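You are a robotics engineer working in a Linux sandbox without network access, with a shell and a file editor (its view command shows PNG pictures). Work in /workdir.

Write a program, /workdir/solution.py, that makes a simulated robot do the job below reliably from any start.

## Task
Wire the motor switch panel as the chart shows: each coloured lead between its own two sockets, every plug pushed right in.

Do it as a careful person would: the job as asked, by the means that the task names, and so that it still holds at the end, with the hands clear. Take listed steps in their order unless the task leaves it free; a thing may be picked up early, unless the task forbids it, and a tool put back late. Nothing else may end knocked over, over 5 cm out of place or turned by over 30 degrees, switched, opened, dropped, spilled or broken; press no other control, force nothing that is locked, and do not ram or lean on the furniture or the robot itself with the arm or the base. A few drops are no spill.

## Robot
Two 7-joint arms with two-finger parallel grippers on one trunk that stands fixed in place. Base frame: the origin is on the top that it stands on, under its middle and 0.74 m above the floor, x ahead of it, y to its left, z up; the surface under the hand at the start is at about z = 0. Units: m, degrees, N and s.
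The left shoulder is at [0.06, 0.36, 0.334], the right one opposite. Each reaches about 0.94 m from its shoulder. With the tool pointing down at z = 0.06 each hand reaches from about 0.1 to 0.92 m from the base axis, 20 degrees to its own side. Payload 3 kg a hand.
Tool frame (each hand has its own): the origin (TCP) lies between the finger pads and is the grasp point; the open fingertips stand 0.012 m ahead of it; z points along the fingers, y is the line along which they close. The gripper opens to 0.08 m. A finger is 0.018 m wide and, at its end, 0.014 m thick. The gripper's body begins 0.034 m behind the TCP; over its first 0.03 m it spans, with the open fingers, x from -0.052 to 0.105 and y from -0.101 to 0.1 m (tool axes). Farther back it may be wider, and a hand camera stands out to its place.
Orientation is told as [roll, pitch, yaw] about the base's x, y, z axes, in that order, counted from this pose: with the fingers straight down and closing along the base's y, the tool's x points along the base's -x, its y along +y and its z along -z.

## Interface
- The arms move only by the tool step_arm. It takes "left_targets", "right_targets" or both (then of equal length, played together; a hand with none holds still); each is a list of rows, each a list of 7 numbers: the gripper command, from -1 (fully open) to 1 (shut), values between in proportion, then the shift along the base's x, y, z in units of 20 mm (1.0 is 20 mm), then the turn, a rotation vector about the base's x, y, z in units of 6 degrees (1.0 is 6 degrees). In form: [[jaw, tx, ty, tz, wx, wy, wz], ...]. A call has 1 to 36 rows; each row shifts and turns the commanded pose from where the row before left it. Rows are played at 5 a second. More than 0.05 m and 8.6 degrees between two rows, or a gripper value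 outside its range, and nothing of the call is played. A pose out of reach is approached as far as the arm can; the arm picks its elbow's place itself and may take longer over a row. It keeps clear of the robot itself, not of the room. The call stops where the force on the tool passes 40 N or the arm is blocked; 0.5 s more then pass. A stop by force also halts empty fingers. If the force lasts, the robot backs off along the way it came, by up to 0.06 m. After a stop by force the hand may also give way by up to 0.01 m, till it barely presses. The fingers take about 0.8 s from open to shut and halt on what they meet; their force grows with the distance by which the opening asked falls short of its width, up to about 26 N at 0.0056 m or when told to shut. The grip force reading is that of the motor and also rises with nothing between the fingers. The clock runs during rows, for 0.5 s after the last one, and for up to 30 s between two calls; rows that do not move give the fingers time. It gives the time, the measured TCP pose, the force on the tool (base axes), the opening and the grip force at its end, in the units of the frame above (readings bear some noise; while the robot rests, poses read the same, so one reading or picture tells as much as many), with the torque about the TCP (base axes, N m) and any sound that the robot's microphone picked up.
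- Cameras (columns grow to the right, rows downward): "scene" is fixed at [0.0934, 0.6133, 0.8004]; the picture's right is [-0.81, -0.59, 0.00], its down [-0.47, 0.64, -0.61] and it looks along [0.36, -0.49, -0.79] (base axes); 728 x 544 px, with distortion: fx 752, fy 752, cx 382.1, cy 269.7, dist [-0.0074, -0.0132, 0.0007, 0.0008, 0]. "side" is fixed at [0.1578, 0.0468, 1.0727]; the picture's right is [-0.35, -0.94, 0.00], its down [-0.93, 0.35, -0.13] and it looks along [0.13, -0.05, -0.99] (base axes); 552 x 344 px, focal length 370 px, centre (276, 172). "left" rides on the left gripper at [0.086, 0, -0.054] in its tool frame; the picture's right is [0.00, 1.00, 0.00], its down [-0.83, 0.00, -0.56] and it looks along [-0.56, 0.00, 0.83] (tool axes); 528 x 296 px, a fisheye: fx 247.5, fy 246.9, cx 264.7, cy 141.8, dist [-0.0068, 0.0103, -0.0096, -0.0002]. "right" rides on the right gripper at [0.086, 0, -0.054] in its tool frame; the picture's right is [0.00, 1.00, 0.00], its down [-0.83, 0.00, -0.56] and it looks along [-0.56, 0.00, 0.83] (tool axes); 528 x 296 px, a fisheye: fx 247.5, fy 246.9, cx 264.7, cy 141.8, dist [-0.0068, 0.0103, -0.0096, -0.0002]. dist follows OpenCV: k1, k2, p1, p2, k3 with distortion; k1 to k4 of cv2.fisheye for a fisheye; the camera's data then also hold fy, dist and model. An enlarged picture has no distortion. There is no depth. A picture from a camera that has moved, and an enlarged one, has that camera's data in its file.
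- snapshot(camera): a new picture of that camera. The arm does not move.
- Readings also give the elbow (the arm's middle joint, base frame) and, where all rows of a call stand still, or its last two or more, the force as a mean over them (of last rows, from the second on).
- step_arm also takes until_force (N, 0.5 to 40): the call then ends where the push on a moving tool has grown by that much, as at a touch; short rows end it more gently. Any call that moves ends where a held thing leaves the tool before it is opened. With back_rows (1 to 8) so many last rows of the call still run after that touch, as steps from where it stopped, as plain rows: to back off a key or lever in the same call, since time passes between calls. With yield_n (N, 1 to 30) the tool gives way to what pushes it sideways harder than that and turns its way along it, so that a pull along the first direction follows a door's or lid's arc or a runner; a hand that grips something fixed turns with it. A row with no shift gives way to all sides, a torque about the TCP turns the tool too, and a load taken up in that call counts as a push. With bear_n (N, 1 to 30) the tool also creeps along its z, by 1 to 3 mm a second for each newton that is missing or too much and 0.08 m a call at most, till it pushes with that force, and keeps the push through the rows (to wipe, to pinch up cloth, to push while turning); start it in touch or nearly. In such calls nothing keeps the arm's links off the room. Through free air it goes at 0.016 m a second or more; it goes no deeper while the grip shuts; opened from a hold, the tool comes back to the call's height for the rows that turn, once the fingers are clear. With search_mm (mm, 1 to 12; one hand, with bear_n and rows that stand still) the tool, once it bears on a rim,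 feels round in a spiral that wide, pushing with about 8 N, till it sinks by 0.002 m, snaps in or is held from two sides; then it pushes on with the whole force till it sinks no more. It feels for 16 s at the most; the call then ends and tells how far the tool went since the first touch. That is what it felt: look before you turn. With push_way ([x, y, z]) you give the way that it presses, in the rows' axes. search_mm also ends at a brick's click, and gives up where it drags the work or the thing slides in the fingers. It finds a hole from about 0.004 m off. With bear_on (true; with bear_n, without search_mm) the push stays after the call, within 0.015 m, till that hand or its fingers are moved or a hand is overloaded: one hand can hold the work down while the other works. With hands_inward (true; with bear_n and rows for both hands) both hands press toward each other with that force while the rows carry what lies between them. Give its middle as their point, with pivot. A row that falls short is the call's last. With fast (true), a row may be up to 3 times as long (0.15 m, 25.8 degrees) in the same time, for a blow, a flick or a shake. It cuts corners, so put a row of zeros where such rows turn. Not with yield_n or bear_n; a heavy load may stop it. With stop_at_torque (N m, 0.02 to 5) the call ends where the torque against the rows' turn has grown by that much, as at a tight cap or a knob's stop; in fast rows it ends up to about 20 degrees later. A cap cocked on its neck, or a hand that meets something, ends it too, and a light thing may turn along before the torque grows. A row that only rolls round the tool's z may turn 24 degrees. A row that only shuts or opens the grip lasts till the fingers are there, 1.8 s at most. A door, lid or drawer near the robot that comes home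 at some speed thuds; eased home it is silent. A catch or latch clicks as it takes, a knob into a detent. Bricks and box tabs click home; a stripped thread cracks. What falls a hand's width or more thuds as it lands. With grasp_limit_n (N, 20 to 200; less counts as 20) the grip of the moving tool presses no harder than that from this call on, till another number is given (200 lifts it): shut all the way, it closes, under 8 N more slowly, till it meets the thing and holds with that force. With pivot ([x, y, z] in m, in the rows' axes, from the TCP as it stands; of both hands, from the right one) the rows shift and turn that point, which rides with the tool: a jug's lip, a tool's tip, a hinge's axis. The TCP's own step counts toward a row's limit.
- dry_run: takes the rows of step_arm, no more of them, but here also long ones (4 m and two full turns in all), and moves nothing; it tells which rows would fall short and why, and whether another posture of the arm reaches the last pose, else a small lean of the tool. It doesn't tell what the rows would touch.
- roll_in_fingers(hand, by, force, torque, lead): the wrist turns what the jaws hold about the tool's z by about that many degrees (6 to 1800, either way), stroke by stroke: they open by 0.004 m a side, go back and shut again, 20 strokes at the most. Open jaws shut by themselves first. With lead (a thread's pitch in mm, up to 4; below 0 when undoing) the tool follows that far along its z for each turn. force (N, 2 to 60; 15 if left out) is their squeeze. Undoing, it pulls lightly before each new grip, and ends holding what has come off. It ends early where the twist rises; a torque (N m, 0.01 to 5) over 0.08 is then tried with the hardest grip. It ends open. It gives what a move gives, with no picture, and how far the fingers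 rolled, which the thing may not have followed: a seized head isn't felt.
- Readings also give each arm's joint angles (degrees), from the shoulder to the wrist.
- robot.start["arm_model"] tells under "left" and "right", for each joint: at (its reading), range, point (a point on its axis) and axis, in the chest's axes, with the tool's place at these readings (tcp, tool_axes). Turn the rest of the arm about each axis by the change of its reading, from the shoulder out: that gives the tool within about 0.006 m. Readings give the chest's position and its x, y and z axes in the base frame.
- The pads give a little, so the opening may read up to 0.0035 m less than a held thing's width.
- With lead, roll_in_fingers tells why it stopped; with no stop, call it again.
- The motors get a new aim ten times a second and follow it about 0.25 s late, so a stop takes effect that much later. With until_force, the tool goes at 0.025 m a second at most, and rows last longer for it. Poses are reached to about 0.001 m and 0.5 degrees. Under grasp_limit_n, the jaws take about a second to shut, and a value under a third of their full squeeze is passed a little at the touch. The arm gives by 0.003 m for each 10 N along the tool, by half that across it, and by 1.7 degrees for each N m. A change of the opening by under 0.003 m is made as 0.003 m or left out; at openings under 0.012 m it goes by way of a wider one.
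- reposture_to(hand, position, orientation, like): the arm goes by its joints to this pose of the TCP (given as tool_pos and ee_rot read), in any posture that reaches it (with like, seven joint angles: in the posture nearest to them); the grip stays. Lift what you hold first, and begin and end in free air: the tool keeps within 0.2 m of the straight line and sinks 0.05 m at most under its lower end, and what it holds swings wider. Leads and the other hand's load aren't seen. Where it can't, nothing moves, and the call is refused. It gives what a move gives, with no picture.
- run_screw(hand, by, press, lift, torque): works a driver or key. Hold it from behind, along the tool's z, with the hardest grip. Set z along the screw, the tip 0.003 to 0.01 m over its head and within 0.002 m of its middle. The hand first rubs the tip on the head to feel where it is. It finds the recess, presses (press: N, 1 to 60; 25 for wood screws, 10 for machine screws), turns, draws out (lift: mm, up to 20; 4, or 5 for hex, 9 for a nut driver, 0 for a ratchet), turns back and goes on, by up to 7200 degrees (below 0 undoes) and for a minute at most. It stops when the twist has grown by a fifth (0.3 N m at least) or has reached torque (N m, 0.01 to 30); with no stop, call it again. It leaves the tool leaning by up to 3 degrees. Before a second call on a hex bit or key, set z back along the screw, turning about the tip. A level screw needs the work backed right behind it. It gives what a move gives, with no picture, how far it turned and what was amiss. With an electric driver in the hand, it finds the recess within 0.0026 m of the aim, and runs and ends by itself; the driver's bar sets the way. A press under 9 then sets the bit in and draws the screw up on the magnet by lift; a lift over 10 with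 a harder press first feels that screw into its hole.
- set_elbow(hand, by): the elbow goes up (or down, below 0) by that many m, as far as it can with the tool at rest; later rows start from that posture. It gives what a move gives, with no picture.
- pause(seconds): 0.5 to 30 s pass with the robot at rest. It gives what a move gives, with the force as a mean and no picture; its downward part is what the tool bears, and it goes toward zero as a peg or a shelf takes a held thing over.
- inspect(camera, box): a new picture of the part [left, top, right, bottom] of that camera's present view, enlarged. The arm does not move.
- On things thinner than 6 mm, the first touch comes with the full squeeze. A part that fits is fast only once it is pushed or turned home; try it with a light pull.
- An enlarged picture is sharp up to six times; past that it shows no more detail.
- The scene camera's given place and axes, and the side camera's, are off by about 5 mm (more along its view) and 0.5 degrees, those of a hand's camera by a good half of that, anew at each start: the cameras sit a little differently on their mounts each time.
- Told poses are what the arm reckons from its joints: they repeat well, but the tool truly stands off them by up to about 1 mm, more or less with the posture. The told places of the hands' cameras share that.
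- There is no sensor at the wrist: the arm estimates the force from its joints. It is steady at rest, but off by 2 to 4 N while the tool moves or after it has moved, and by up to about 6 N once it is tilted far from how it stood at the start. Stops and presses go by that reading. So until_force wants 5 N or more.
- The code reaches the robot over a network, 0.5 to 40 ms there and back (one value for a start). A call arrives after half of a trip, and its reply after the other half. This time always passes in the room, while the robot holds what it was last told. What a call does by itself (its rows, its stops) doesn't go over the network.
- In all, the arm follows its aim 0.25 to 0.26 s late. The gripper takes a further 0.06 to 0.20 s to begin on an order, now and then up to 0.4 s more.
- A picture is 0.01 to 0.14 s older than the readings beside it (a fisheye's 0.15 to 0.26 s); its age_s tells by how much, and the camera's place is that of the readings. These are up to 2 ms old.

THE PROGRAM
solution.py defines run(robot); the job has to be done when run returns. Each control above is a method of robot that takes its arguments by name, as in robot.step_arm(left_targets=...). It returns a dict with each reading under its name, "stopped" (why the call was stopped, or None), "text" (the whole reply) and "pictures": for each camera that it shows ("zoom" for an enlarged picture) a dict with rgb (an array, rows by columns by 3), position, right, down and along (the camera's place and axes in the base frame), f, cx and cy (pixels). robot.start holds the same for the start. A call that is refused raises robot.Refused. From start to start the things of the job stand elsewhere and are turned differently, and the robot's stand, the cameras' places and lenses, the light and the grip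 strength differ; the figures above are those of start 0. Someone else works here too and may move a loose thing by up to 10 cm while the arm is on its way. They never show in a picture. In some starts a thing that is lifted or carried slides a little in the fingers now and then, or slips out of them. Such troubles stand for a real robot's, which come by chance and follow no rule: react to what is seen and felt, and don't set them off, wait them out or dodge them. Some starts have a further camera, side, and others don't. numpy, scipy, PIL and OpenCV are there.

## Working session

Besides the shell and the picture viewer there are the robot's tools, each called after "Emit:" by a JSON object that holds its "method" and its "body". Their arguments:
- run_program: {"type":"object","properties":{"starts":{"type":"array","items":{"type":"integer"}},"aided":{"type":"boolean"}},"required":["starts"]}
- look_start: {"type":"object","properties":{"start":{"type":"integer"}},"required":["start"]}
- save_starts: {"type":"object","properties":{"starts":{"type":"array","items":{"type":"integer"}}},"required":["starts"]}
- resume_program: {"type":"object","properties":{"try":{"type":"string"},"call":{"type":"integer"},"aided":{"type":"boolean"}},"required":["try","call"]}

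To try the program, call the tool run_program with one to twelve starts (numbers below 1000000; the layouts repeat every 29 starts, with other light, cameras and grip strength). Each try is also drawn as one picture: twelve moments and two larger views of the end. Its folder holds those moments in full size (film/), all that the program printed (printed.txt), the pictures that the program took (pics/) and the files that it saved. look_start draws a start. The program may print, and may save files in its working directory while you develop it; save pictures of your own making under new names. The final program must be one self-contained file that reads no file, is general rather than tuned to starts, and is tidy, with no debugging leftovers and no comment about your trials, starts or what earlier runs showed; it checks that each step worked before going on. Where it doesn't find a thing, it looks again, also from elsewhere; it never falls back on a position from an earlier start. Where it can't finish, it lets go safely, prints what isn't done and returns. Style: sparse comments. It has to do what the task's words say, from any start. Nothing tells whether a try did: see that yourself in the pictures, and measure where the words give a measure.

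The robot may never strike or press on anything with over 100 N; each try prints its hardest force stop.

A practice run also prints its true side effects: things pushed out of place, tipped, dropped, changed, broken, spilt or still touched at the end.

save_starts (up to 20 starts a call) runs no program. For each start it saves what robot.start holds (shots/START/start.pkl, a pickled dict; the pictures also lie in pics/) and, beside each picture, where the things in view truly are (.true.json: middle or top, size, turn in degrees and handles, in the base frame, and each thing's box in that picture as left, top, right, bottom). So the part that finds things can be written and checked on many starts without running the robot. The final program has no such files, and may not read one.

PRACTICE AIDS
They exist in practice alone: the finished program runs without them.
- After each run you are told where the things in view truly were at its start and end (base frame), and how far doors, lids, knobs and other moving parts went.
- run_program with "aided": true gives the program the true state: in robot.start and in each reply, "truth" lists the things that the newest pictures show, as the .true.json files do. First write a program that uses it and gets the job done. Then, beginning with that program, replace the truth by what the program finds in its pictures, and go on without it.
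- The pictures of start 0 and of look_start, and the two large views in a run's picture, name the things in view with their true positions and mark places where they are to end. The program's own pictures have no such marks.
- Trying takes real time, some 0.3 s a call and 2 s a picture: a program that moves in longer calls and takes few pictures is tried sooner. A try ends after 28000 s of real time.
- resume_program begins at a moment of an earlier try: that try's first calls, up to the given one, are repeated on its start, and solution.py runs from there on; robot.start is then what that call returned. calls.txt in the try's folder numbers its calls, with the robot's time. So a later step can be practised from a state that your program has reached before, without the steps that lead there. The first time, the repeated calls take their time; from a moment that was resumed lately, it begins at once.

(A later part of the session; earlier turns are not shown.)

```bash
cd /workdir; cat src/e_leads.py src/f_survey.py
```

```text
def colour_maps(view, table, ignore):
    """For each lead colour, and for the bare table, a picture that is 1 on it and 0 elsewhere."""
    ratio = cv2.GaussianBlur(view.rgb, (0, 0), 0.5) / table
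    grey = ratio.mean(2)
    plain = (np.ptp(ratio, axis=2) < 0.16 * grey) & ~ignore
    light = np.ones_like(grey)
    for tolerance, sigma in ((0.55, 6), (0.22, 3)):
        weight = (plain & (np.abs(np.log(grey / light + 1e-3)) < tolerance)).astype(np.float32)
        level, share = (cv2.resize(cv2.GaussianBlur(cv2.resize(image, None, None, 0.25, 0.25, cv2.INTER_AREA),
                                                    (0, 0), sigma), grey.shape[::-1])
                        for image in (weight * grey, weight))
        light = (level + 0.01 * light) / (share + 0.01)
    red, green, blue = np.moveaxis(ratio / light[..., None], -1, 0)
    top, low = np.maximum(np.maximum(red, green), blue), np.minimum(np.minimum(red, green), blue)
    tint = np.maximum(np.abs(green - 0.6 * red - 0.4 * blue) - 0.035, 0.4 * (top - low - 0.24))
    maps = {"red": (red - np.maximum(green, blue)) / (0.4 * red + 0.1),
            "blue": np.minimum((blue - green) / (0.35 * blue + 0.15), (1.2 - red) / 0.5),
            "white": np.minimum(np.minimum((blue - 1.05) / 0.55, (red - 0.7) / 0.4), (green - 0.9) / 0.45),
            "yellow": (np.minimum(red, 2.2 * green - 1.1 * red) - blue) / (0.45 * green + 0.15),
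            "black": (0.82 - red + np.minimum(blue - red, 0.15) - 5 * np.maximum(tint, 0)) / 0.5,
            "green": np.minimum(green - red, 0.6 * (green - red) + green - blue) / (0.4 * green + 0.12),
            "bare": 1.0 * ((top - low < 0.2) & (low > 0.6) & (top < 1.3))}
    return {colour: np.where(ignore, 0, np.clip(image, 0, 1)).astype(np.float32) for colour, image in maps.items()}


def outline_table():
    """Rows of station, radius, angle round the axis (0 is the side) and outward lean along the axis."""
    rows = [(s, BARREL, a, 0) for s in np.linspace(-0.015, 0.008, 6) for a in (0, np.pi)]
    rows += [(FRONT - 0.0002, BARREL - 0.0001, a, 1) for a in np.radians([35, 48, 60, 120, 132, 145])]
    rows += [(REAR + 0.0007, BARREL - 0.0002, a, 1) for a in np.radians([-25, -38, -142, -155])]
    rows += [(s, r, a, 0) for s, r in ((-0.0235, 0.0031), (-0.0255, 0.0028)) for a in (0, np.pi)]
    return np.array(rows).T


def arc(station, radius, first, last, count):
    return np.array([(station, radius, a, 1) for a in np.radians(np.linspace(first, last, count))]).T


OUTLINE = outline_table()
FLANKS = OUTLINE[:, OUTLINE[0] < FRONT - 0.001]
FRONT_RIM = arc(FRONT, BARREL, 30, 150, 12)
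REAR_GLEAM = arc(REAR + 0.00135, BARREL - 0.001, 55, 125, 8)


def plug_axis(poses):
    """Pin direction of poses (x, y, z, yaw, rise)."""
    yaw, rise = poses[..., 3], poses[..., 4]
    return np.stack([np.cos(yaw) * np.cos(rise), np.sin(yaw) * np.cos(rise), np.sin(rise)], -1)


def plug_outline(view, poses, table=OUTLINE):
    """Points on the outline of plugs as the view sees them, and the outward directions there."""
    station, radius, angle, lean = table[..., None]
    axis = plug_axis(poses)[:, None]
    middle = poses[:, None, :3] + station * axis
    ray = middle - view.origin
    ray /= np.linalg.norm(ray, axis=-1, keepdims=True)
    side = np.cross(axis, ray)
    side /= np.linalg.norm(side, axis=-1, keepdims=True) + 1e-9
    ahead, rim = np.cross(ray, side), np.cross(side, axis)
    squash = (rim * ahead).sum(-1, keepdims=True)
    points = middle + radius * (np.cos(angle) * side + np.sin(angle) * np.sign(squash) * rim)
    outward = np.cos(angle) * (1 - lean + lean * (np.abs(squash) + 0.15)) * side + np.sin(angle) * ahead
    return points, outward / np.linalg.norm(outward, axis=-1, keepdims=True)


def plug_score(view, image, poses, margin):
    """About 1 where a plug of the image's colour has that pose."""
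    points, outward = plug_outline(view, poses)
    edges = view.sample(image, points - margin * outward) - view.sample(image, points + margin * outward)
    axis = plug_axis(poses)[:, None]
    side = np.cross(UP, axis)

    def level(stations, offset=0.0):
        return view.sample(image, poses[:, None, :3] + np.array(stations)[:, None] * axis + offset * side)

    def thread(stations):
        return np.max([level(stations, offset) for offset in (-0.003, 0, 0.003)], 0).mean(1)

    body = level([-0.022, -0.014, -0.006, 0.002, 0.007]).mean(1)
    return 0.6 * edges.mean(1) + 0.25 * body + 0.15 * (thread([-0.033, -0.039]) - thread([0.031, 0.035]))


def outline_reader(view, margin):
    """Returns a function that reads the picture's log colours at offsets from the outlines of plugs."""
    image = np.log(cv2.GaussianBlur(view.rgb, (0, 0), 0.6 * margin * view.focal[0] / 0.1) + 12)

    def across(poses, table, offsets):
        points, outward = plug_outline(view, poses, table)
        return [view.sample(image, points + offset * outward) for offset in offsets]
    return across


def fit_held_plug(view, expected):
    """Pose of the plug between the pads, from an enlarged picture, and how well its outline shows."""
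    basis = np.zeros((4, 5))
    basis[:, :3] = [unit(expected[3]), unit(expected[3] + np.pi / 2), UP, -0.5 * GRIP_AT * UP]
    basis[3, 4] = 1
    weight = np.where((FLANKS[3] == 0) & (FLANKS[0] > -0.012), 0.3, 1.0)

    def scorer(margin):
        across = outline_reader(view, margin)

        def score(changes):
            poses = expected + changes @ basis
            flanks = np.linalg.norm(np.subtract(*across(poses, FLANKS, (-margin, margin))), axis=-1)
            front = np.subtract(*across(poses, FRONT_RIM, (-margin, margin))).reshape(len(poses), 2, -1, 3)
            front = np.linalg.norm(front.mean(2), axis=-1).min(1)
            inner, ridge, outer = across(poses, REAR_GLEAM, (-0.0007, 0, 0.0007))
            gleam = (ridge - 0.35 * inner - 0.65 * outer).mean((1, 2))
            doubt = np.log1p((changes / [0.004, 0.001, 0.001, 0.07]) ** 2) @ [0.02, 0.01, 0.04, 0.01]
            return (0.4 * np.tanh(flanks / 0.35) @ weight / weight.sum() + 0.3 * front / (front + 0.1)
                    + 0.3 * np.tanh(gleam / 0.25) - doubt - 1.5 * changes[:, 3] ** 2)
        return score

    change, _ = search(scorer(0.0005), np.zeros(4), [0.012, 0.0008, 0.005, 0.35], [17, 3, 21, 23], rounds=1)
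    change, score = search(scorer(0.0003), change, [0.002, 0.0007, 0.001, 0.05], [9, 7, 9, 9], rounds=2)
    return expected + change @ basis, score


def find_seated_plug(view, image, panel, v):
    """Pose of a plug of the image's colour in the socket at v, and its score."""
    return search(lambda poses: plug_score(view, image, poses, 0.0013), panel.pose(-0.005 - FRONT, v, SOCKET_Z),
                  [0.008, 0.003, 0, 0, 0], [17, 7, 1, 1, 1], rounds=2)


def fit_seated_plug(view, rough):
    """The same pose, exactly, from an enlarged picture."""
    across = outline_reader(view, 0.0002)

    def score(poses):
        return np.tanh(np.linalg.norm(np.subtract(*across(poses, FLANKS, (-0.0005, 0.0005))), axis=-1) / 0.5).mean(1)

    return search(score, rough, [0.003, 0.002, 0, 0, 0], [25, 17, 1, 1, 1], rounds=2)[0]


def shortfalls(depths):
    """By how much plugs stand proud of the line of their neighbours, where they do."""
    if len(depths) < 4:
        level = dict.fromkeys(depths, TIP - FRONT - 0.002)
    else:
        vs, values = SOCKETS[list(depths)], np.array(list(depths.values()))
        slope = np.median([(values[i] - values[j]) / (vs[i] - vs[j]) for i, j in combinations(range(len(vs)), 2)])
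        slope = np.clip(slope, -0.008, 0.008)
        level = dict(zip(depths, np.median(values - slope * vs) + slope * vs))
    return {socket: level[socket] - depth for socket, depth in depths.items() if level[socket] - depth > 0.0012}


def box(xs, ys, zs):
    return lattice(*[np.linspace(a, b, 7) for a, b in (xs, ys, zs)]).reshape(-1, 3)


# The gripper's body, the box at its front and its camera, in tool axes.
HAND_BODY = np.concatenate([lattice([-0.02, 0, 0.02], np.linspace(-0.1, 0.1, 21), [-0.034, -0.06]).reshape(-1, 3),
                            box((-0.052, -0.027), (-0.047, 0.047), (-0.044, -0.07)),
                            box((0.07, 0.09), (-0.025, 0.025), (-0.047, -0.08)),
                            box((0.09, 0.105), (-0.025, 0.025), (-0.06, -0.08))])


def shadow(view, solids):
    """Mask of the picture's parts that these clouds of points cover."""
    mask = np.zeros(view.rgb.shape[:2], np.uint8)
    for points in solids:
        points = points[(points - view.origin) @ view.axes[2] > 0.005]
        if len(points):
            cv2.fillConvexPoly(mask, cv2.convexHull(view.project(points).round().astype(np.int32)), 1)
    return mask > 0


class Survey:
    """What lies on the table, on a grid in the panel's frame."""
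    STEP = 0.002
    US, VS = np.arange(-0.33, 0.2, STEP), np.arange(-0.68, 0.68, STEP)

    def __init__(self, panel, views, hidden):
        """hidden lists solids that are not to be taken for leads."""
        self.panel, self.views, self.maps = panel, views, []
        self.grid = lattice(self.US, self.VS, [0.004])[:, :, 0]
        spots, ranges = panel.place(self.grid), []
        for view in views:
            unlit = ndimage.binary_opening(view.rgb.max(2) < 14, iterations=2)
            ignore = shadow(view, hidden) | ndimage.binary_dilation(unlit, iterations=5)
            seen = view.sample(1 - ignore.astype(np.float32), spots) > 0.5
            table = np.median(view.sample(view.rgb, spots[seen & (spots[..., 0] > 0.16)]), 0)
            self.maps.append(colour_maps(view, table, ignore))
            ranges.append(np.linalg.norm(spots - view.origin, axis=-1) + 10 * ~seen)
        self.source = np.argmin(ranges, 0)
        self.ink = {name: np.choose(self.source, [view.sample(maps[name], spots)
                                                  for view, maps in zip(views, self.maps)])
                    for name in self.maps[0]}
        self.bare = self.ink.pop("bare")
        self.on_table = (cv2.blur(self.bare, (27, 27)) > 0.3) & (spots[..., 0] > 0.125)

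    def at(self, layer, points):
        cells = (self.panel.local(points)[..., :2] - [self.US[0], self.VS[0]]) / self.STEP
        return ndimage.map_coordinates(layer, np.moveaxis(cells, -1, 0), order=1)

    def zone(self, us, vs):
        u, v = self.grid[..., 0], self.grid[..., 1]
        return (u > min(us)) & (u < max(us)) & (v > min(vs)) & (v < max(vs))

    def lead(self, colour):
        """Mask of a lead, without specks and thin dark seams of the table."""
        mask = (self.ink[colour] > 0.5) & self.on_table
        labels, count = ndimage.label(mask, np.ones((3, 3)))
        body = cv2.blur(self.ink[colour], (3, 3)) > 0.55
        return np.r_[False, ndimage.sum(body, labels, np.arange(count) + 1) >= 12][labels]

    def plugs(self, colour, count):
        """Poses (x, y, z, yaw, rise) of up to that many plugs, the clearest first."""
        thick = cv2.GaussianBlur(self.ink[colour], (0, 0), 2.2) * self.on_table
        found = []
        for _ in range(count + 4):
            cell = np.unravel_index(thick.argmax(), thick.shape)
            if thick[cell] < 0.45:
                break
            view, image = self.views[self.source[cell]], self.maps[self.source[cell]][colour]
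            x, y, _ = spot = self.panel.place(self.grid[cell])
            margin = max(0.0013, 1.5 * np.linalg.norm(spot - view.origin) / view.focal[0])

            def fit(poses):
                return plug_score(view, image, poses, margin)

            pose, _ = search(fit, [x, y, BARREL, 0, 0], [0.012, 0.012, 0, np.pi, 0], [9, 9, 1, 29, 1], rounds=1)
            pose, score = search(fit, pose, [0.004, 0.004, 0, 0.2, 0], [9, 9, 1, 9, 1], rounds=2)
            found.append((score, pose))
            thick[np.linalg.norm(self.grid - self.grid[cell], axis=-1) < 0.013] = 0
        plugs = []
        for score, pose in sorted(found, key=lambda item: -item[0]):
            taken = [p[:3] + s * plug_axis(p) for p in plugs for s in np.arange(-0.04, 0.02, 0.004)]
            if score > 0.55 and all(np.linalg.norm(pose[:3] - 0.004 * plug_axis(pose) - t) > 0.009 for t in taken):
                plugs.append(pose)
        return plugs[:count]

    def cable_spots(self, colour):
        """Stretches of free cable behind the plugs, as poses of a plug that would be gripped there."""
        ink = self.ink[colour] * self.lead(colour)
        thick = cv2.GaussianBlur(ink, (0, 0), 2.2)
        ends, spots = self.panel.place(self.grid[thick > 0.85 * thick.max()]), self.panel.place(self.grid[ink > 0.7])
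        if not len(spots):
            return []
        yaws = np.linspace(-np.pi, np.pi, 36, endpoint=False)
        along = np.array([unit(yaw) for yaw in yaws])[:, None]
        line = spots[:, None, None] + np.linspace(-0.012, 0.012, 7)[:, None] * along
        aside = 0.007 * np.cross(UP, along)
        ridge = (self.at(ink, line) - self.at(ink, line + aside) - self.at(ink, line - aside)).mean(-1)
        found = []
        for i in np.argsort(-ridge.max(1)):
            to_end = min(ends - spots[i], key=np.linalg.norm)
            yaw = yaws[np.argmax(ridge[i] + 0.01 * np.sign(along[:, 0] @ to_end))]
            middle = spots[i] - GRIP_AT * unit(yaw)
            if ridge[i].max() > 0.5 and 0.022 < np.linalg.norm(to_end) < 0.09:
                if all(np.linalg.norm(middle[:2] - pose[:2]) > 0.015 for pose in found):
                    found.append(np.r_[middle[:2], BARREL, yaw, 0])
        return found

    def cover(self, upper, lower):
        """How clearly one lead lies across another: it interrupts the other's colour."""
        below, spanned = self.ink[lower], 0.0
        for angle in np.linspace(0, np.pi, 8, endpoint=False):
            shift = 3 * unit(angle)[:2]
            ends = [cv2.warpAffine(below, np.c_[np.eye(2), side * shift], below.shape[::-1]) for side in (-1, 1)]
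            spanned = np.maximum(spanned, np.minimum(*ends))
        return float((np.maximum(spanned - below - 0.2, 0) * self.ink[upper] * self.lead(upper)).sum())


def fixed_solids(panel, filled):
    """The panel and the plugs in it, as clouds of points."""
    solids = [box((-0.012, PANEL_DEPTH), (v, v + PANEL_HALF / 3), (0, 0.014))
              for v in np.linspace(-PANEL_HALF, PANEL_HALF, 6, endpoint=False)]
    solids += [box((-0.002, PANEL_DEPTH), (v, v + 0.1), (0, 0.085)) for v in np.arange(-0.3, 0.25, 0.1)]
    solids += [box((0.02, PANEL_DEPTH), (v, v + 0.1), (0.08, 0.1)) for v in np.arange(-0.2, 0.25, 0.1)]
    solids += [box((0.02, PANEL_DEPTH), (-0.3, -0.19), (0.08, 0.13))]
    solids += [box((-0.04, 0), (v - 0.009, v + 0.009), (0.041, 0.059)) for v in SOCKETS[list(filled)]]
    return [panel.place(points) for points in solids]


def finger_solids(position, axes, opening):
    inner = opening / 2 - 0.002
    parts = [box((-0.011, 0.011), (side * inner, side * (inner + reach)), zs)
             for side in (-1, 1) for reach, zs in ((0.018, (-0.008, 0.012)), (0.031, (-0.035, -0.006)))]
    parts += [box((-0.02, 0.02), (y, y + 0.05), (-0.04, -0.03)) for y in (-0.1, -0.05, 0.0, 0.05)]
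    return [position + points @ axes.T for points in parts]
```

```bash
cd /workdir; cat src/b_calib.py src/c_panel.py src/d_chart.py; ls dev runs
```

```text
def mount_error(view, position, axes):
    """Shift and turn of the camera on its mount (tool axes), from the edges of the fully open fingers."""
    # Edges in mm (outward from the pad, along the tool), with the brighter side on their left.
    edges = [((9.1, -4), (9.1, 8), 8), ((0.4, -13), (6.3, -7), 8), ((14.1, 8), (14.1, -4), 3),
             ((17, -19.5), (9, -7), -3), ((25.5, -20.1), (16, -6.2), -3),
             ((7.5, 9.9), (0, 9.9), 3), ((10, 9.9), (13.3, 9.9), 2)]
    marks = []
    for a, b, count in edges:
        along = np.subtract(b, a)
        normal = np.sign(count) * np.array([along[1], -along[0]]) / np.linalg.norm(along)
        marks += [[p + 0.6 * normal, p - 0.6 * normal] for p in np.linspace(a, b, abs(count))]
    marks = np.array(marks) / 1000
    points = np.concatenate([np.stack([np.full(marks.shape[:2], 0.009), side * (0.04 + marks[..., 0]),
                                       marks[..., 1]], -1) for side in (-1, 1)])
    grey = cv2.GaussianBlur(view.rgb.mean(2), (0, 0), 0.8)
    grey /= np.median(grey)

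    eye, along = (view.origin - position) @ axes, view.axes[2] @ axes

    def contrast(errors):
        rays = points - eye - errors[:, None, None, :3]
        rays -= errors[:, 3, None, None, None] * np.cross(along, rays)
        level = view.sample(grey, view.origin + rays @ axes.T)
        return np.tanh(2 * (level[..., 0] - level[..., 1])).mean(1)

    error, _ = search(contrast, [0, 0, 0, 0], [0.012, 0.012, 0.012, 0], [25, 25, 25, 1], rounds=1)
    error, quality = search(contrast, error, [0.0015, 0.0015, 0.0015, 0.018], [7, 7, 7, 9])
    return error[:3], error[3] * along, quality


class Panel:
    """Frame of the panel: u runs into its face, v along it to the left, z stays z."""

    def __init__(self, x, y, yaw):
        self.origin, self.yaw = np.array([x, y, 0.0]), yaw
        self.inward, self.left = unit(yaw), unit(yaw + np.pi / 2)
        self.axes = np.array([self.inward, self.left, UP])

    def place(self, uvz):
        return self.origin + np.asarray(uvz) @ self.axes

    def local(self, points):
        return (points - self.origin) @ self.axes.T

    def pose(self, u, v, z, pitch=0.0):
        """A tool pose that faces the panel."""
        return np.r_[self.place([u, v, z]), self.yaw, pitch]


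def table_colour(view):
    """Median colour of the table top in front of the robot."""
    spots = lattice(np.arange(0.18, 0.40, 0.005), np.arange(-0.45, 0.45, 0.005), [0.0]).reshape(-1, 3)
    colours = view.sample(view.rgb, spots)
    return np.median(colours[colours.sum(1) > 60], 0)


def goldness(view, table):
    rgb = cv2.GaussianBlur(view.rgb, (0, 0), 0.6) / table * np.float32([1.0, 0.87, 0.73])
    return np.clip((np.minimum(rgb[..., 0], 1.2 * rgb[..., 1]) - rgb[..., 2]) / (rgb.mean(2) + 0.3), 0, 0.6)


def ring_score(view, gold, centres, yaw=0.0):
    """How much each point looks like the middle of a socket's gold ring."""
    turns = np.linspace(0, 2 * np.pi, 10, endpoint=False)[:, None]
    circle = np.cos(turns) * unit(yaw + np.pi / 2) + np.sin(turns) * UP
    ring, around = (view.sample(gold, centres[..., None, :] + r * circle) for r in (0.0052, 0.0105))
    return ring.mean(-1) - ring.std(-1) - around.mean(-1) - 0.4 * view.sample(gold, centres)


def find_ring(view, gold, panel, v):
    """Middle of the ring near v in a distant picture, and its score."""
    spot, score = search(lambda uvz: ring_score(view, gold, panel.place(uvz), panel.yaw),
                         [0, v, SOCKET_Z], [0.006, 0.006, 0], [17, 17, 1])
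    return panel.place(spot), score


def fit_ring(view, gold, panel, v):
    """Middle of the ring near v, from its outer edge in an enlarged picture, and its score."""
    turns = np.linspace(0, 2 * np.pi, 32, endpoint=False)[:, None]
    circle = np.cos(turns) * panel.left + np.sin(turns) * UP

    def edge(uvz):
        inner, outer = (view.sample(gold, panel.place(uvz)[:, None] + (RING + r) * circle) for r in (-0.0004, 0.0004))
        return (inner - outer).mean(1)

    spot, score = search(edge, [0, v, SOCKET_Z], [0, 0.006, 0.006], [1, 31, 31])
    return panel.place(spot), score


def find_panel(views):
    """Fits the row of twelve rings; returns None unless nearly all of them are seen."""
    step = 0.002
    xs, ys = np.arange(0.32, 0.62, step), np.arange(-0.6, 0.6, step)
    golds = [goldness(view, table_colour(view)) for view in views]
    spots = lattice(xs, ys, [SOCKET_Z])[:, :, 0]
    rings = np.max([ring_score(view, gold, spots) for view, gold in zip(views, golds)], 0)
    rings = ndimage.gaussian_filter(np.clip(ndimage.maximum_filter(rings, 3), 0, 0.15), 1)

    def row_score(poses):
        x, y, yaw = poses.T[..., None]
        cells = [(x - SOCKETS * np.sin(yaw) - xs[0]) / step, (y + SOCKETS * np.cos(yaw) - ys[0]) / step]
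        return ndimage.map_coordinates(rings, cells, order=0).sum(1)

    rough = Panel(*search(row_score, [0.46, 0, 0], [0.12, 0.3, 0.3], [61, 151, 61], rounds=1)[0])
    seen = []
    for v in SOCKETS:
        centre, score = max((find_ring(view, gold, rough, v) for view, gold in zip(views, golds)),
                            key=lambda found: found[1])
        if score > 0.06:
            seen.append((v, *centre[:2]))
    if len(seen) < 11:
        return None
    seen = np.array(seen)
    (dx, dy), (x, y) = np.polyfit(seen[:, 0], seen[:, 1:], 1)
    return Panel(x, y, np.arctan2(-dx, dy))


def read_chart(view, panel):
    """Follows lines across the chart's wires and returns {colour: its two sockets}, or None."""
    heights, widths = np.arange(0.36, 0.06, -0.001), np.arange(0.42, -0.42, -0.001)
    picture = view.sample(view.rgb, panel.place(lattice([0.25], widths, heights)[0].swapaxes(0, 1)))
    paper = cv2.blur(cv2.morphologyEx(picture, cv2.MORPH_CLOSE, np.ones((25, 25), np.uint8)), (15, 15))
    card = paper.min(2) > 0.72 * np.percentile(paper.min(2), 97)
    red, green, blue = np.moveaxis(picture / (paper + 1), -1, 0)
    inks = {"red": red - np.maximum(green, blue) > 0.17,
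            "blue": blue - np.maximum(red, green) > 0.12,
            "yellow": np.minimum(red, green) - blue > 0.25,
            "green": green - np.maximum(red, blue) > 0.07}
    inks["red"] &= ~inks["yellow"]
    coloured = ndimage.binary_dilation(np.any(list(inks.values()), 0), iterations=2)
    inks["black"] = (np.maximum(np.maximum(red, green), blue) < 0.5) & ~coloured
    columns, votes = np.arange(len(widths)), []
    for slope in np.arange(-0.1, 0.11, 0.02):
        for row in range(0, len(heights), 2):
            rows = np.clip(row + slope * (columns - columns.mean()), 0, len(heights) - 1).astype(int)
            wires = []
            for colour, ink in inks.items():
                ends = np.flatnonzero(np.diff(np.r_[0, (ink & card)[rows, columns], 0]))
                runs = [(a + b) / 2 for a, b in ends.reshape(-1, 2) if 2 <= b - a <= 16]
                if len(runs) != 2:
                    break
                wires += [(at, colour) for at in runs]
            else:
                votes += match_terminals(sorted(wires))
    best = max(votes, key=votes.count, default=None)
    if best is None or votes.count(best) < max(4, 0.7 * len(votes)):
        return None
    return {colour: [i for i, c in enumerate(best) if c == colour] for colour in COLOURS}


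def match_terminals(wires):
    """Spreads ten inked wires over the twelve terminals; the two left over take the white one."""
    at, found = np.array([w[0] for w in wires]), []
    for blank in combinations(range(12), 2):
        spacing = np.delete(SOCKETS, blank)
        error = np.polyval(np.polyfit(spacing, at, 2), spacing) - at
        if np.abs(error).max() < 0.012 * np.ptp(at):
            colours = iter(w[1] for w in wires)
            found.append(tuple("white" if i in blank else next(colours) for i in range(12)))
    return found if len(found) == 1 else []


dev:
base.py
base2.py
build.sh
calls.py
e1.py
e2.py
e3.py
e4.py
e5.py
e6.py
e7.py
fitset.py
geo.py
lay.py
ld.py
maps.py
masks.py
mont.py
q.sh
raw.py
shim.py
story.py
sv.py
t_audit.py
t_dbg.py
t_fit.py
t_fit2.py
t_plan.py
t_survey.py
x1.py
x2.py
x3.py
x4.py
x5.py
xs.py
zooms.py

runs:
003_start0
004_start0
005_start0
006_start0
007_start0
008_start0
009_start0
009_start16
009_start19
009_start24
009_start25
009_start26
009_start27
009_start28
009_start4
009_start5
009_start7
009_start8
010_start0
010_start4
011_start0
012_start0
012_start16
012_start4
012_start5
012_start7
013_start0
013_start1
013_start2
013_start4
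013_start5
014_start0
015_start0
015_start1
015_start24
015_start4
015_start7
016_start0
017_start19
017_start26
017_start27
017_start4
017_start8
018_start0
018_start27
018_start4
018_start8
019_start0
019_start19
019_start27
019_start4
```

```bash
cd /workdir; cat dev/story.py dev/calls.py dev/ld.py dev/lay.py dev/sv.py dev/t_plan.py dev/x5.py; python3 dev/story.py runs/017_start27 runs/017_start26 | cut -c1-220
```

```text
exec(open('/workdir/dev/ld.py').read())
for r in sys.argv[1:]: print('==',r); Log(r).story()
# usage: calls.py run a b : calls with numbers a..b
exec(open('/workdir/dev/ld.py').read())
G=Log(sys.argv[1]); a,b=int(sys.argv[2]),int(sys.argv[3]); full=len(sys.argv)>4
for name,k,d in G.L:
    if name in('note','job') or not a<=d['n']<=b: continue
    if name=='step_arm':
        for h in HANDS:
            if h+'_targets' in k:
                r=np.array(k[h+'_targets']); o={x:y for x,y in k.items() if 'targets' not in x}
                print('#',d['n'],h,len(r),'rows',(r[:,1:4].sum(0)*20).round(1),o,'->',G.uvz(d[h+'_tool_pos']),d[h+'_ee_rot'],'F',d[h+'_force'],'w',d[h+'_gripper_width'],d.get('heard'),'|',str(d['stopped'])[:160])
                if full: print('      q',d[h+'_joint angles'],'T',d[h+'_ft_torque'])
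        if 'reach' in d['text']: print('     TEXT',[l for l in d['text'].split('\n') if 'reach' in l])
    else: print('#',d['n'],name,d['text'][:200].replace('\n',' ') if name in('dry_run',) else '')
import sys,glob,pickle,time; sys.path.insert(0,'/workdir/dev')
from mont import mont
DEBUG=[]
exec(''.join(open(f).read() for f in sorted(glob.glob('/workdir/src/*.py'))))
np.set_printoptions(precision=2,suppress=True,linewidth=170)
def rot(rpy): return attitude(*np.radians(rpy)[::-1])
S9=(0,4,5,7,8,16,19,24,25,26,27,28)
def save(f,rgb): cv2.imwrite(f,np.ascontiguousarray(np.clip(rgb,0,255).astype(np.uint8)[...,::-1]) if rgb.ndim==3 else np.clip(rgb,0,255).astype(np.uint8))
def bgr(rgb): return np.ascontiguousarray(np.clip(rgb,0,255).astype(np.uint8)[...,::-1])
def load9(s):
    L=pickle.load(open(f'/workdir/runs/009_start{s}/log.pkl','rb')); off={}
    def tool(k,h): st=L[k][1]['state']; return np.array(st[h+'_tool_pos']),rot(st[h+'_ee_rot'])
    for k,h in enumerate(HANDS): off[h]=mount_error(View(L[k][1]['pictures'][h]),*tool(k,h))
    def view(k):
        h=list(L[k][1]['pictures'])[0]; return View(L[k][1]['pictures'][h],tool(k,h)[1]@off[h][0],tool(k,h)[1]@off[h][1])
    return L,view,tool,off
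class Log:
    def __init__(s,run):
        s.L=pickle.load(open(f'/workdir/runs/{run}/log.pkl','rb')); s.job=s.L[-1][2]; s.panel=Panel(*s.job['panel']); s.pics=[]; st=None
        for i,(name,k,d) in enumerate(s.L):
            if name in('step_arm','pause','reposture_to'): st=d
            if name in('snapshot','inspect'): s.pics.append((i,name,k['camera'],d,st))
    def frame(s,st,h): return np.array(st[h+'_tool_pos']),rot(st[h+'_ee_rot'])
    def view(s,p):
        i,name,h,d,st=p; pic=dict(list(d['pictures'].values())[0]); pic['rgb']=cv2.imdecode(pic['jpg'],1)
        return View(pic,*s.job['mount'][h]@s.frame(st,h)[1].T)
    def uvz(s,p): return (s.panel.local(np.array(p[:3]))*1000).round(1)
    def truth(s,d,col): return [f"{s.uvz(t['centre']).round(0)}y{t['yaw']+90:.0f}t{t['tilt']}" for t in d.get('truth',[]) if t['name']==col+' plug']
    def story(s,verbose=False):
        col=None; last=None; prev=None
        for i,(name,k,d) in enumerate(s.L):
            if name!='note' and name!='job': last=d
            if name=='step_arm': st=d
            if name=='step_arm' and (d['stopped'] and 'until_force' not in k or d.get('heard') not in (None,'snap')): print('     #',d['n'],'STOP/heard',str(d['stopped'])[:90],d.get('heard'))
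            if name=='note':
                if k=='plan':
                    col=d['colour']; hand=d['hand']
                    nxt=next((e[1] for e in s.L[i+1:] if e[0]=='note'),None); again=prev=='plan'
                    if nxt!='plan' or again and 0: print(f"#{last['n']} t={st['time_s']:.0f}",col,'park' if d['park'] else f"-> {d['socket']}",hand,d.get('kind'),s.uvz(d['plug'])[:2].round(0),round(np.degrees(d['plug'][3])),'hand',round(np.degrees(d['grasp'][3])),d['grasp'][4],'goal',s.uvz(d['goal'])[:2].round(0) if d['park'] else '','side',d.get('side'),'cost',round(float(d.get('cost',0)),1))
                    elif again: print(f"#{last['n']} t={st['time_s']:.0f}",col,'park' if d['park'] else f"-> {d['socket']}",hand,d.get('kind'),s.uvz(d['plug'])[:2].round(0),round(np.degrees(d['plug'][3])),'hand',round(np.degrees(d['grasp'][3])),d['grasp'][4],'goal',s.uvz(d['goal'])[:2].round(0) if d['park'] else '','side',d.get('side'),'cost',round(float(d.get('cost',0)),1))
                elif k=='fit':
                    p,ax=d['frame']; e=(d['plug'][:3]-p-ax@d['held'][0])*1000
                    T=[t for t in last.get('truth',[]) if t['name']==col+' plug']; tr=''
                    if T: t=min(T,key=lambda t:np.linalg.norm(t['centre']-d['plug'][:3])); tr=f"err {(d['plug'][:3]-t['centre'])*1000} tilt {t['tilt']} yaw {t['yaw']+90:.0f}"
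                    if verbose or abs(d['plug'][4])>0.04 or d['quality']<0.55 or d['clarity']<0.15 or abs(e[0])>5: print(f"     #{last['n']} fit d={e.round(1)} rise {np.degrees(d['plug'][4]):.1f} q {d['quality']:.2f} ring {(s.uvz(d['ring'])-[0,SOCKETS[d['socket']]*1000,50])[1:].round(1)} {d['clarity']:.2f}",tr)
                elif k=='near':
                    if verbose: print('     near',s.uvz(d['plug']),round(np.degrees(d['plug'][3])),'grasp',s.uvz(d['grasp']),round(np.degrees(d['grasp'][3])))
                elif k in('enter','push','search'): (verbose or k=='search' or k=='push' and not d['snapped']) and print('      ',k,round(d['depth']*1000,1),d.get('snapped',''),'F',st[hand+'_force'],'w',st[hand+'_gripper_width'])
                elif k=='seat': print(f"       seat {d['socket']} {d['score']:.2f} rough {s.uvz(d['rough'])[0]+26:.1f} depth {(d['depth'] or 0)*1000:.2f}") if verbose else None
                else: print('     #',last and last['n'],k,d)
                prev=k if not(k=='plan' and prev=='plan') else None
# hanging, laid and final place of the far plug for each lay-down, relative to the goal lane (side folded to +)
exec(open('/workdir/dev/ld.py').read())
for run in sys.argv[1:]:
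    G=Log(run); cur=None; seq=[]
    def flush():
        if cur is None: return
        h=cur['hand']; v1=G.uvz(cur['goal'])[1]; s=cur['side']
        hi=[i for i,d in enumerate(seq) if d[h+'_tool_pos'][2]>0.32 and d[h+'_gripper_width']<0.015]
        if not hi or hi[-1]+1>=len(seq): return
        def B(d):
            T=[t for t in d.get('truth',[]) if t['name']==cur['colour']+' plug']
            if len(T)<2: return None
            t=max(T,key=lambda t:np.linalg.norm(np.array(t['centre'])-seq[hi[-1]+1][h+'_tool_pos']) if d is not seq[hi[-1]] else -t['centre'][2]); p=G.uvz(t['centre'])
            return f"({p[0]:4.0f},{(p[1]-v1)*s:4.0f},{p[2]:3.0f} y{((t['yaw']+90+180)%360-180)*s:4.0f} t{t['tilt']:2})"
        print(run[9:],cur['n'],cur['colour'][:3],cur['kind'][:4],cur['socket'],'side',s,'p',cur['grasp'][4],'u',G.uvz(cur['goal'])[0].round(),'hang',B(seq[hi[-1]]),'laid',B(seq[hi[-1]+1]),'end',B(seq[-1]))
    n=0
    for name,k,d in G.L:
        if name=='note' and k in('plan','trouble'):
            flush(); cur=dict(d,n=n) if k=='plan' else None; seq=[]
        elif name=='step_arm': seq.append(d); n=d['n']
    flush()
# usage: sv.py run:callno ... : the survey before that call, as picture and masks
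exec(open('/workdir/dev/masks.py').read().rsplit("if __name__",1)[0])
def survey_before(G,n): return [s for s in surveys(G) if s[0][3]['n']<n and s[0][4]['left_tool_pos'][2]>0.25][-1]
if __name__=='__main__':
    ims=[];lab=[]
    for arg in sys.argv[1:]:
        run,_,sel=arg.partition(':'); G=Log(run)
        for n in sel.split(','):
            s=survey_before(G,int(n)); ims+=[rect(G,*s,res=0.002,u=(0.2,-0.33),v=0.68),draw(*survey_of(G,s))]; lab+=[f"{run[4:]} {n}",""]
    mont(ims,2,'/workdir/tmp/a.png',1,lab)
# usage: t_plan.py run:index ... : planner options on a logged survey
exec(open('/workdir/dev/maps.py').read().split("if __name__")[0])
def state(G,a):
    filled={}; cur=None
    for name,k,d in G.L[:a[0]]:
        if name=='note' and k=='plan':
            cur=d
            if d.get('kind')=='seated': filled={s:c for s,c in filled.items() if c!=d['colour']}
        if name=='note' and k=='push' and d['snapped']: filled[cur['socket']]=cur['colour']
    return filled
def survey_of(G,ps):
    f=state(G,ps[0]); hidden=fixed_solids(G.panel,f)
    for p in ps: hidden+=finger_solids(*G.frame(p[4],p[2]),p[4][p[2]+'_gripper_width'])
    pl=Planner(G.panel,G.job['wiring']); pl.filled=f
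    return Survey(G.panel,[G.view(p) for p in ps],hidden),pl
if __name__=='__main__':
  for arg in sys.argv[1:]:
    run,_,sel=arg.partition(':'); G=Log(run); sv,pl=survey_of(G,surveys(G)[int(sel)]); t=time.time()
    ag=pl.agenda(sv); M=sorted([o for o in pl.moves(sv,*ag[0]) if o[0]<np.inf],key=lambda o:o[0]); print(arg,sorted(pl.filled),ag[:2],len(M),f'{time.time()-t:.1f}s')
    print('   holds',[(round(c,1),h.kind,G.uvz(h.pose)[:2].round().tolist(),round(np.degrees(h.pose[3]))) for c,h in pl.holds(sv,ag[0][0])])
    for c,m in M[:2]: print('  ',round(c,1),m.hand,m.hold.kind,G.uvz(m.hold.pose),'side',m.hold.side,'yaw',round(np.degrees(m.grasp[3])),'pitch',m.grasp[4],'->',m.socket,G.uvz(m.goal)); pl.carry_legs(m,m.grasp)
VARIANTS={'V6':[(0,.26),(-.053,.19),(-.079,.125),(-.105,.06)],
 'S1':[(0,.243),(-.045,.185),(-.075,.125),(-.105,.06)],
 'S2':[(0,.26),(-.033,.19),(-.07,.125),(-.11,.06)],
 'S3':[(0,.225),(-.05,.165),(-.085,.11),(-.11,.06)]}
def _run(robot):
    F=open('out.txt','w')
    j=Job(robot); a=j.arms; j.calibrate(); j.locate_panel(); j.locate_chart(); P=j.panel
    globals()['STANCES']=((-0.25,0,0),); globals()['strain']=lambda hand,path,f=strain: f(hand,path)+30*max(0,np.max(stretch(hand,np.array(path)))-0.55)
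    move=j.choose(j.survey(0),0); hand=move.hand; j.approach(move); move=j.look_closer(move); j.pick(move); s=move.hold.side
    u1,v1,_=P.local(move.goal[:3]); lane=v1+0.02*s; land=u1+0.06; print(move.colour,hand,s,u1,v1)
    def at(u,v,z): return eased(hand,P.pose(u,v,z,-0.25))
    def B():
        r=robot.dry_run(**{hand+'_targets':[[1,0,0,0,0,0,0]]}); T=[t for t in r.get('truth',[]) if t['name']==move.colour+' plug']
        if len(T)<2: return '?'
        t=max(T,key=lambda t:np.linalg.norm(np.array(t['centre'])-a.frame(hand)[0])); p=P.local(np.array(t['centre']))*1000
        return f"({p[0]-u1*1000-47:4.0f},{(p[1]-v1*1000)*s:4.0f},{p[2]:3.0f} y{((t['yaw']+90+180)%360-180)*s:4.0f} t{t['tilt']:2})"
    a.move({hand:j.planner.carry_legs(move,a.aim[hand])[0]},step=0.04)
    for k in range(24):
        name=list(VARIANTS)[k%4]; wait=('none','smooth')[(k//4)%2]
        a.play({hand:[at(u1-0.02,v1,.13),at(u1-.02,v1,CARRY_Z),at(land-.04,lane-np.sign(v1)*(0.1+0.07*(k*3%7)),CARRY_Z),at(land-.04,lane,CARRY_Z),at(land,lane,CARRY_Z)][2*(k==0):]},step=0.04,settle=7*(wait!='none'),smooth=1+4*(wait!='none'))
        if wait=='pause': a.order(robot.pause,seconds=1.8)
        h=B()
        path=[at(land+du,v1+0.02*s*np.clip((z-.06)/.13,0,1),z) for du,z in VARIANTS[name]]+[P.pose(u1,v1,.047,-.25)]
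        a.play({hand:path},step=0.025,settle=2); laid=B()
        a.play({hand:[P.pose(u1+.026,v1,.06,-.25)]},step=0.01); print(k,name,wait,'hang',h,'laid',laid,'end',B(),file=F,flush=True)
    a.play({hand:[P.pose(u1,v1,.02,-.25)]},step=0.01); j.let_go(hand)
== runs/017_start27Traceback (most recent call last):
  File "/workdir/dev/story.py", line 2, in <module>
    for r in sys.argv[1:]: print('==',r); Log(r).story()
                                          ~~~^^^
  File "<string>", line 19, in __init__
FileNotFoundError: [Errno 2] No such file or directory: '/workdir/runs/runs/017_start27/log.pkl'
```

View /workdir/start0/pics/000_scene.png

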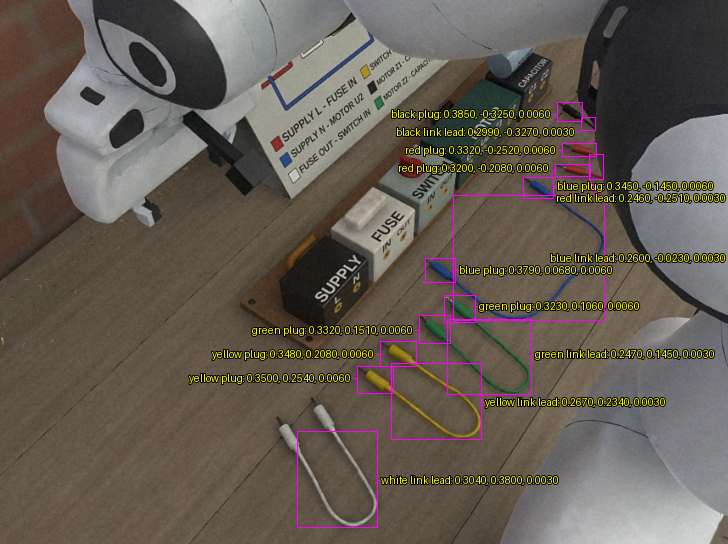

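```bash
cd /workdir; python3 dev/story.py 017_start27 017_start26 | cut -c1-200
```

```text
== 017_start27
#15 t=17 yellow park right plug [-74. 232.] -2 hand -2 0.0 goal [  71. -620.] side 1 cost 1.9
#31 t=48 green park right plug [-73. 161.] 20 hand 20 0.0 goal [  71. -500.] side 1 cost 3.6
#48 t=78 blue -> 7 left plug [ -90. -118.] -7 hand -7 0.0 goal  side 1 cost 1.1
#67 t=101 blue -> 1 right plug [-64.  84.] -11 hand -11 0.0 goal  side -1 cost 0.3
#86 t=126 yellow -> 6 right plug [  79. -621.] 8 hand 8 0.0 goal  side 1 cost 0.4
#107 t=159 yellow -> 5 right plug [-38.  12.] 10 hand -1 -0.25 goal  side -1 cost 2.0
#126 t=182 white -> 4 left plug [ 16. 366.] -29 hand -29 0.0 goal  side 1 cost 1.1
#146 t=214 white -> 3 right plug [-50. 141.] 31 hand 9 -0.25 goal  side -1 cost 3.0
#165 t=238 red -> 0 right plug [ -62. -207.] 20 hand 20 -0.13 goal  side 1 cost 4.0
#182 t=268 red -> 2 right plug [-41. 333.] 24 hand 1 -0.25 goal  side -1 cost 5.2
     # 183 trouble {'text': 'a motion was stopped: out of reach'}
#187 t=278 red -> 2 right plug [-41. 333.] 24 hand 1 -0.25 goal  side -1 cost 9.2
     # 188 trouble {'text': 'a motion was stopped: out of reach'}
#206 t=298 red -> 2 right plug [-40. 333.] 23 hand 0 -0.25 goal  side -1 cost 5.3
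#224 t=322 black -> 8 left plug [ -50. -273.] -3 hand -3 -0.13 goal  side -1 cost 0.7
#244 t=352 black -> 10 left plug [ -63. -209.] -37 hand -14 -0.25 goal  side 1 cost 3.0
#263 t=377 green park right plug [  79. -502.] 7 hand 7 0.0 goal [  71. -620.] side 1 cost 11.6
#278 t=403 green -> 9 right plug [  60. -565.] 5 hand 5 -0.25 goal  side -1 cost 14.4
#296 t=431 green -> 11 left seated [ -10. -159.] 0 hand 0 -0.25 goal  side -1 cost 16.5
     # 301 STOP/heard None pop
#335 t=466 green -> 11 left seated [ -10. -261.] 0 hand 0 -0.25 goal  side -1 cost 16.5
     # 340 STOP/heard None pop
     # 393 trouble {'text': 'no lead is in sight and in reach'}
#423 t=503 green -> 11 left seated [ -10. -261.] 0 hand 0 -0.25 goal  side -1 cost 19.5
     # 428 STOP/heard None pop
     # 481 trouble {'text': 'no lead is in sight and in reach'}
#486 t=540 green -> 9 left plug [ -56. -249.] 4 hand 4 -0.25 goal  side -1 cost 5.0
     # 488 trouble {'text': 'the green lead is no longer where it was'}
#507 t=554 green -> 9 left plug [-223. -366.] -122 hand -122 -0.25 goal  side 1 cost 5.1
     # 508 trouble {'text': 'a motion was stopped: out of reach'}
     # 551 trouble {'text': 'no lead is in sight and in reach'}
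#555 t=567 green -> 9 left plug [ -56. -248.] 5 hand 5 -0.25 goal  side -1 cost 9.0
     # 557 trouble {'text': 'the green lead is no longer where it was'}
     # 614 trouble {'text': 'no lead is in sight and in reach'}
     # 657 trouble {'text': 'no lead is in sight and in reach'}
#661 t=585 green -> 9 left plug [ -56. -250.] 2 hand 2 -0.25 goal  side -1 cost 13.0
     # 663 trouble {'text': 'the green lead is no longer where it was'}
     # 720 trouble {'text': 'no lead is in sight and in reach'}
     # 763 trouble {'text': 'no lead is in sight and in reach'}
#767 t=603 green park left plug [ -53. -249.] 6 hand 6 -0.3 goal [ -93. -311.] side 1 cost 28.2
     # 769 trouble {'text': 'the green lead is no longer where it was'}
     # 827 trouble {'text': 'no lead is in sight and in reach'}
== 017_start26
#15 t=17 red park left plug [-120. -142.] 16 hand 16 0.0 goal [-49. 560.] side 1 cost 2.9
     # 67 trouble {'text': 'no lead is in sight and in reach'}
#98 t=45 green park right cable [-160.  166.] -30 hand -30 0.2 goal [  73. -470.] side -1 cost 13.9
     # 99 trouble {'text': 'a motion was stopped: out of reach'}
#149 t=62 black park right plug [ -47. -306.] 20 hand 20 -0.13 goal [  10. -410.] side -1 cost 2.1
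#164 t=88 black park right plug [  19. -409.] -8 hand -8 0.0 goal [  71. -470.] side -1 cost 1.3
#179 t=114 black park right plug [  54. -550.] -16 hand -16 0.0 goal [  71. -560.] side 1 cost 0.9
#194 t=140 black park right plug [  77. -561.] 5 hand 5 0.0 goal [  11. -620.] side 1 cost 1.0
     # 245 trouble {'text': 'no lead is in sight and in reach'}
     # 288 trouble {'text': 'no lead is in sight and in reach'}
#335 t=178 green park right cable [-168.  145.] -20 hand -20 0.2 goal [  73. -470.] side 1 cost 7.4
#351 t=207 yellow park right plug [-103.  237.] 19 hand 19 0.0 goal [ -49. -560.] side 1 cost 10.4
#367 t=235 blue -> 7 right plug [-64. -74.] -3 hand -3 0.0 goal  side 1 cost 0.3
#386 t=257 blue -> 1 left plug [-53. 141.] 0 hand 0 0.0 goal  side -1 cost 1.1
#405 t=282 yellow -> 6 right plug [ -43. -560.] 10 hand 10 0.0 goal  side 1 cost 1.2
     #411 fit d=[ 1.2  0.3 -0.3] rise -5.4 q 0.84 ring [0.5 0.1] 0.42 err [ 2.3  -0.15 -1.25] tilt 84 yaw -1
#425 t=313 yellow -> 5 right plug [-73.  54.] 40 hand 34 0.0 goal  side -1 cost 0.7
#444 t=338 white -> 4 left plug [ -6. 385.] -11 hand -11 0.0 goal  side 1 cost 1.0
#464 t=369 white -> 3 right plug [-41. 113.] 14 hand 2 -0.25 goal  side -1 cost 2.0
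#483 t=393 black -> 10 right plug [  19. -619.] 4 hand 4 -0.25 goal  side 1 cost 1.7
     #489 fit d=[1.2 0.4 0.2] rise -2.8 q 0.83 ring [ 0.5 -0.1] 0.56 err [ 0.88 -0.08 -0.29] tilt 87 yaw 0
#503 t=426 black -> 8 left plug [-128.  -95.] 73 hand 73 0.0 goal  side -1 cost 1.0
     #508 fit d=[ 0.5 -0.2 -0.4] rise -4.1 q 0.91 ring [0.4 0.1] 0.41 err [ 1.54 -0.38 -1.08] tilt 85 yaw 3
#522 t=452 red -> 0 left plug [-40. 558.] 6 hand 6 0.0 goal  side 1 cost 2.7
#542 t=484 red -> 2 left plug [-50. 341.] 28 hand 5 -0.13 goal  side -1 cost 4.0
#562 t=515 green -> 11 right plug [ 108. -448.] -20 hand -20 -0.25 goal  side -1 cost 3.3
     # 564 trouble {'text': 'the fingers met something beside the green lead'}
#571 t=527 green -> 11 right plug [ 108. -448.] -21 hand -21 -0.25 goal  side -1 cost 3.3
     # 573 trouble {'text': 'the fingers met something beside the green lead'}
#593 t=541 green -> 11 right plug [ 108. -448.] -20 hand -20 -0.25 goal  side -1 cost 3.3
     # 595 trouble {'text': 'the fingers met something beside the green lead'}
#602 t=553 green park right plug [ 107. -471.] 5 hand 5 0.0 goal [  71. -470.] side 1 cost 10.1
     # 604 trouble {'text': 'the fingers met something beside the green lead'}
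#611 t=563 green park right plug [ 108. -472.] 5 hand 5 0.0 goal [  71. -590.] side 1 cost 10.1
     # 613 trouble {'text': 'the fingers met something beside the green lead'}
#634 t=578 green -> 11 right plug [ 108. -449.] -20 hand -20 -0.25 goal  side -1 cost 3.3
     # 636 trouble {'text': 'the fingers met something beside the green lead'}
#643 t=589 green -> 11 right plug [ 108. -449.] -19 hand -19 -0.25 goal  side -1 cost 3.3
#663 t=626 green -> 9 left plug [ -69. -346.] -32 hand -20 -0.25 goal  side 1 cost 2.1
```

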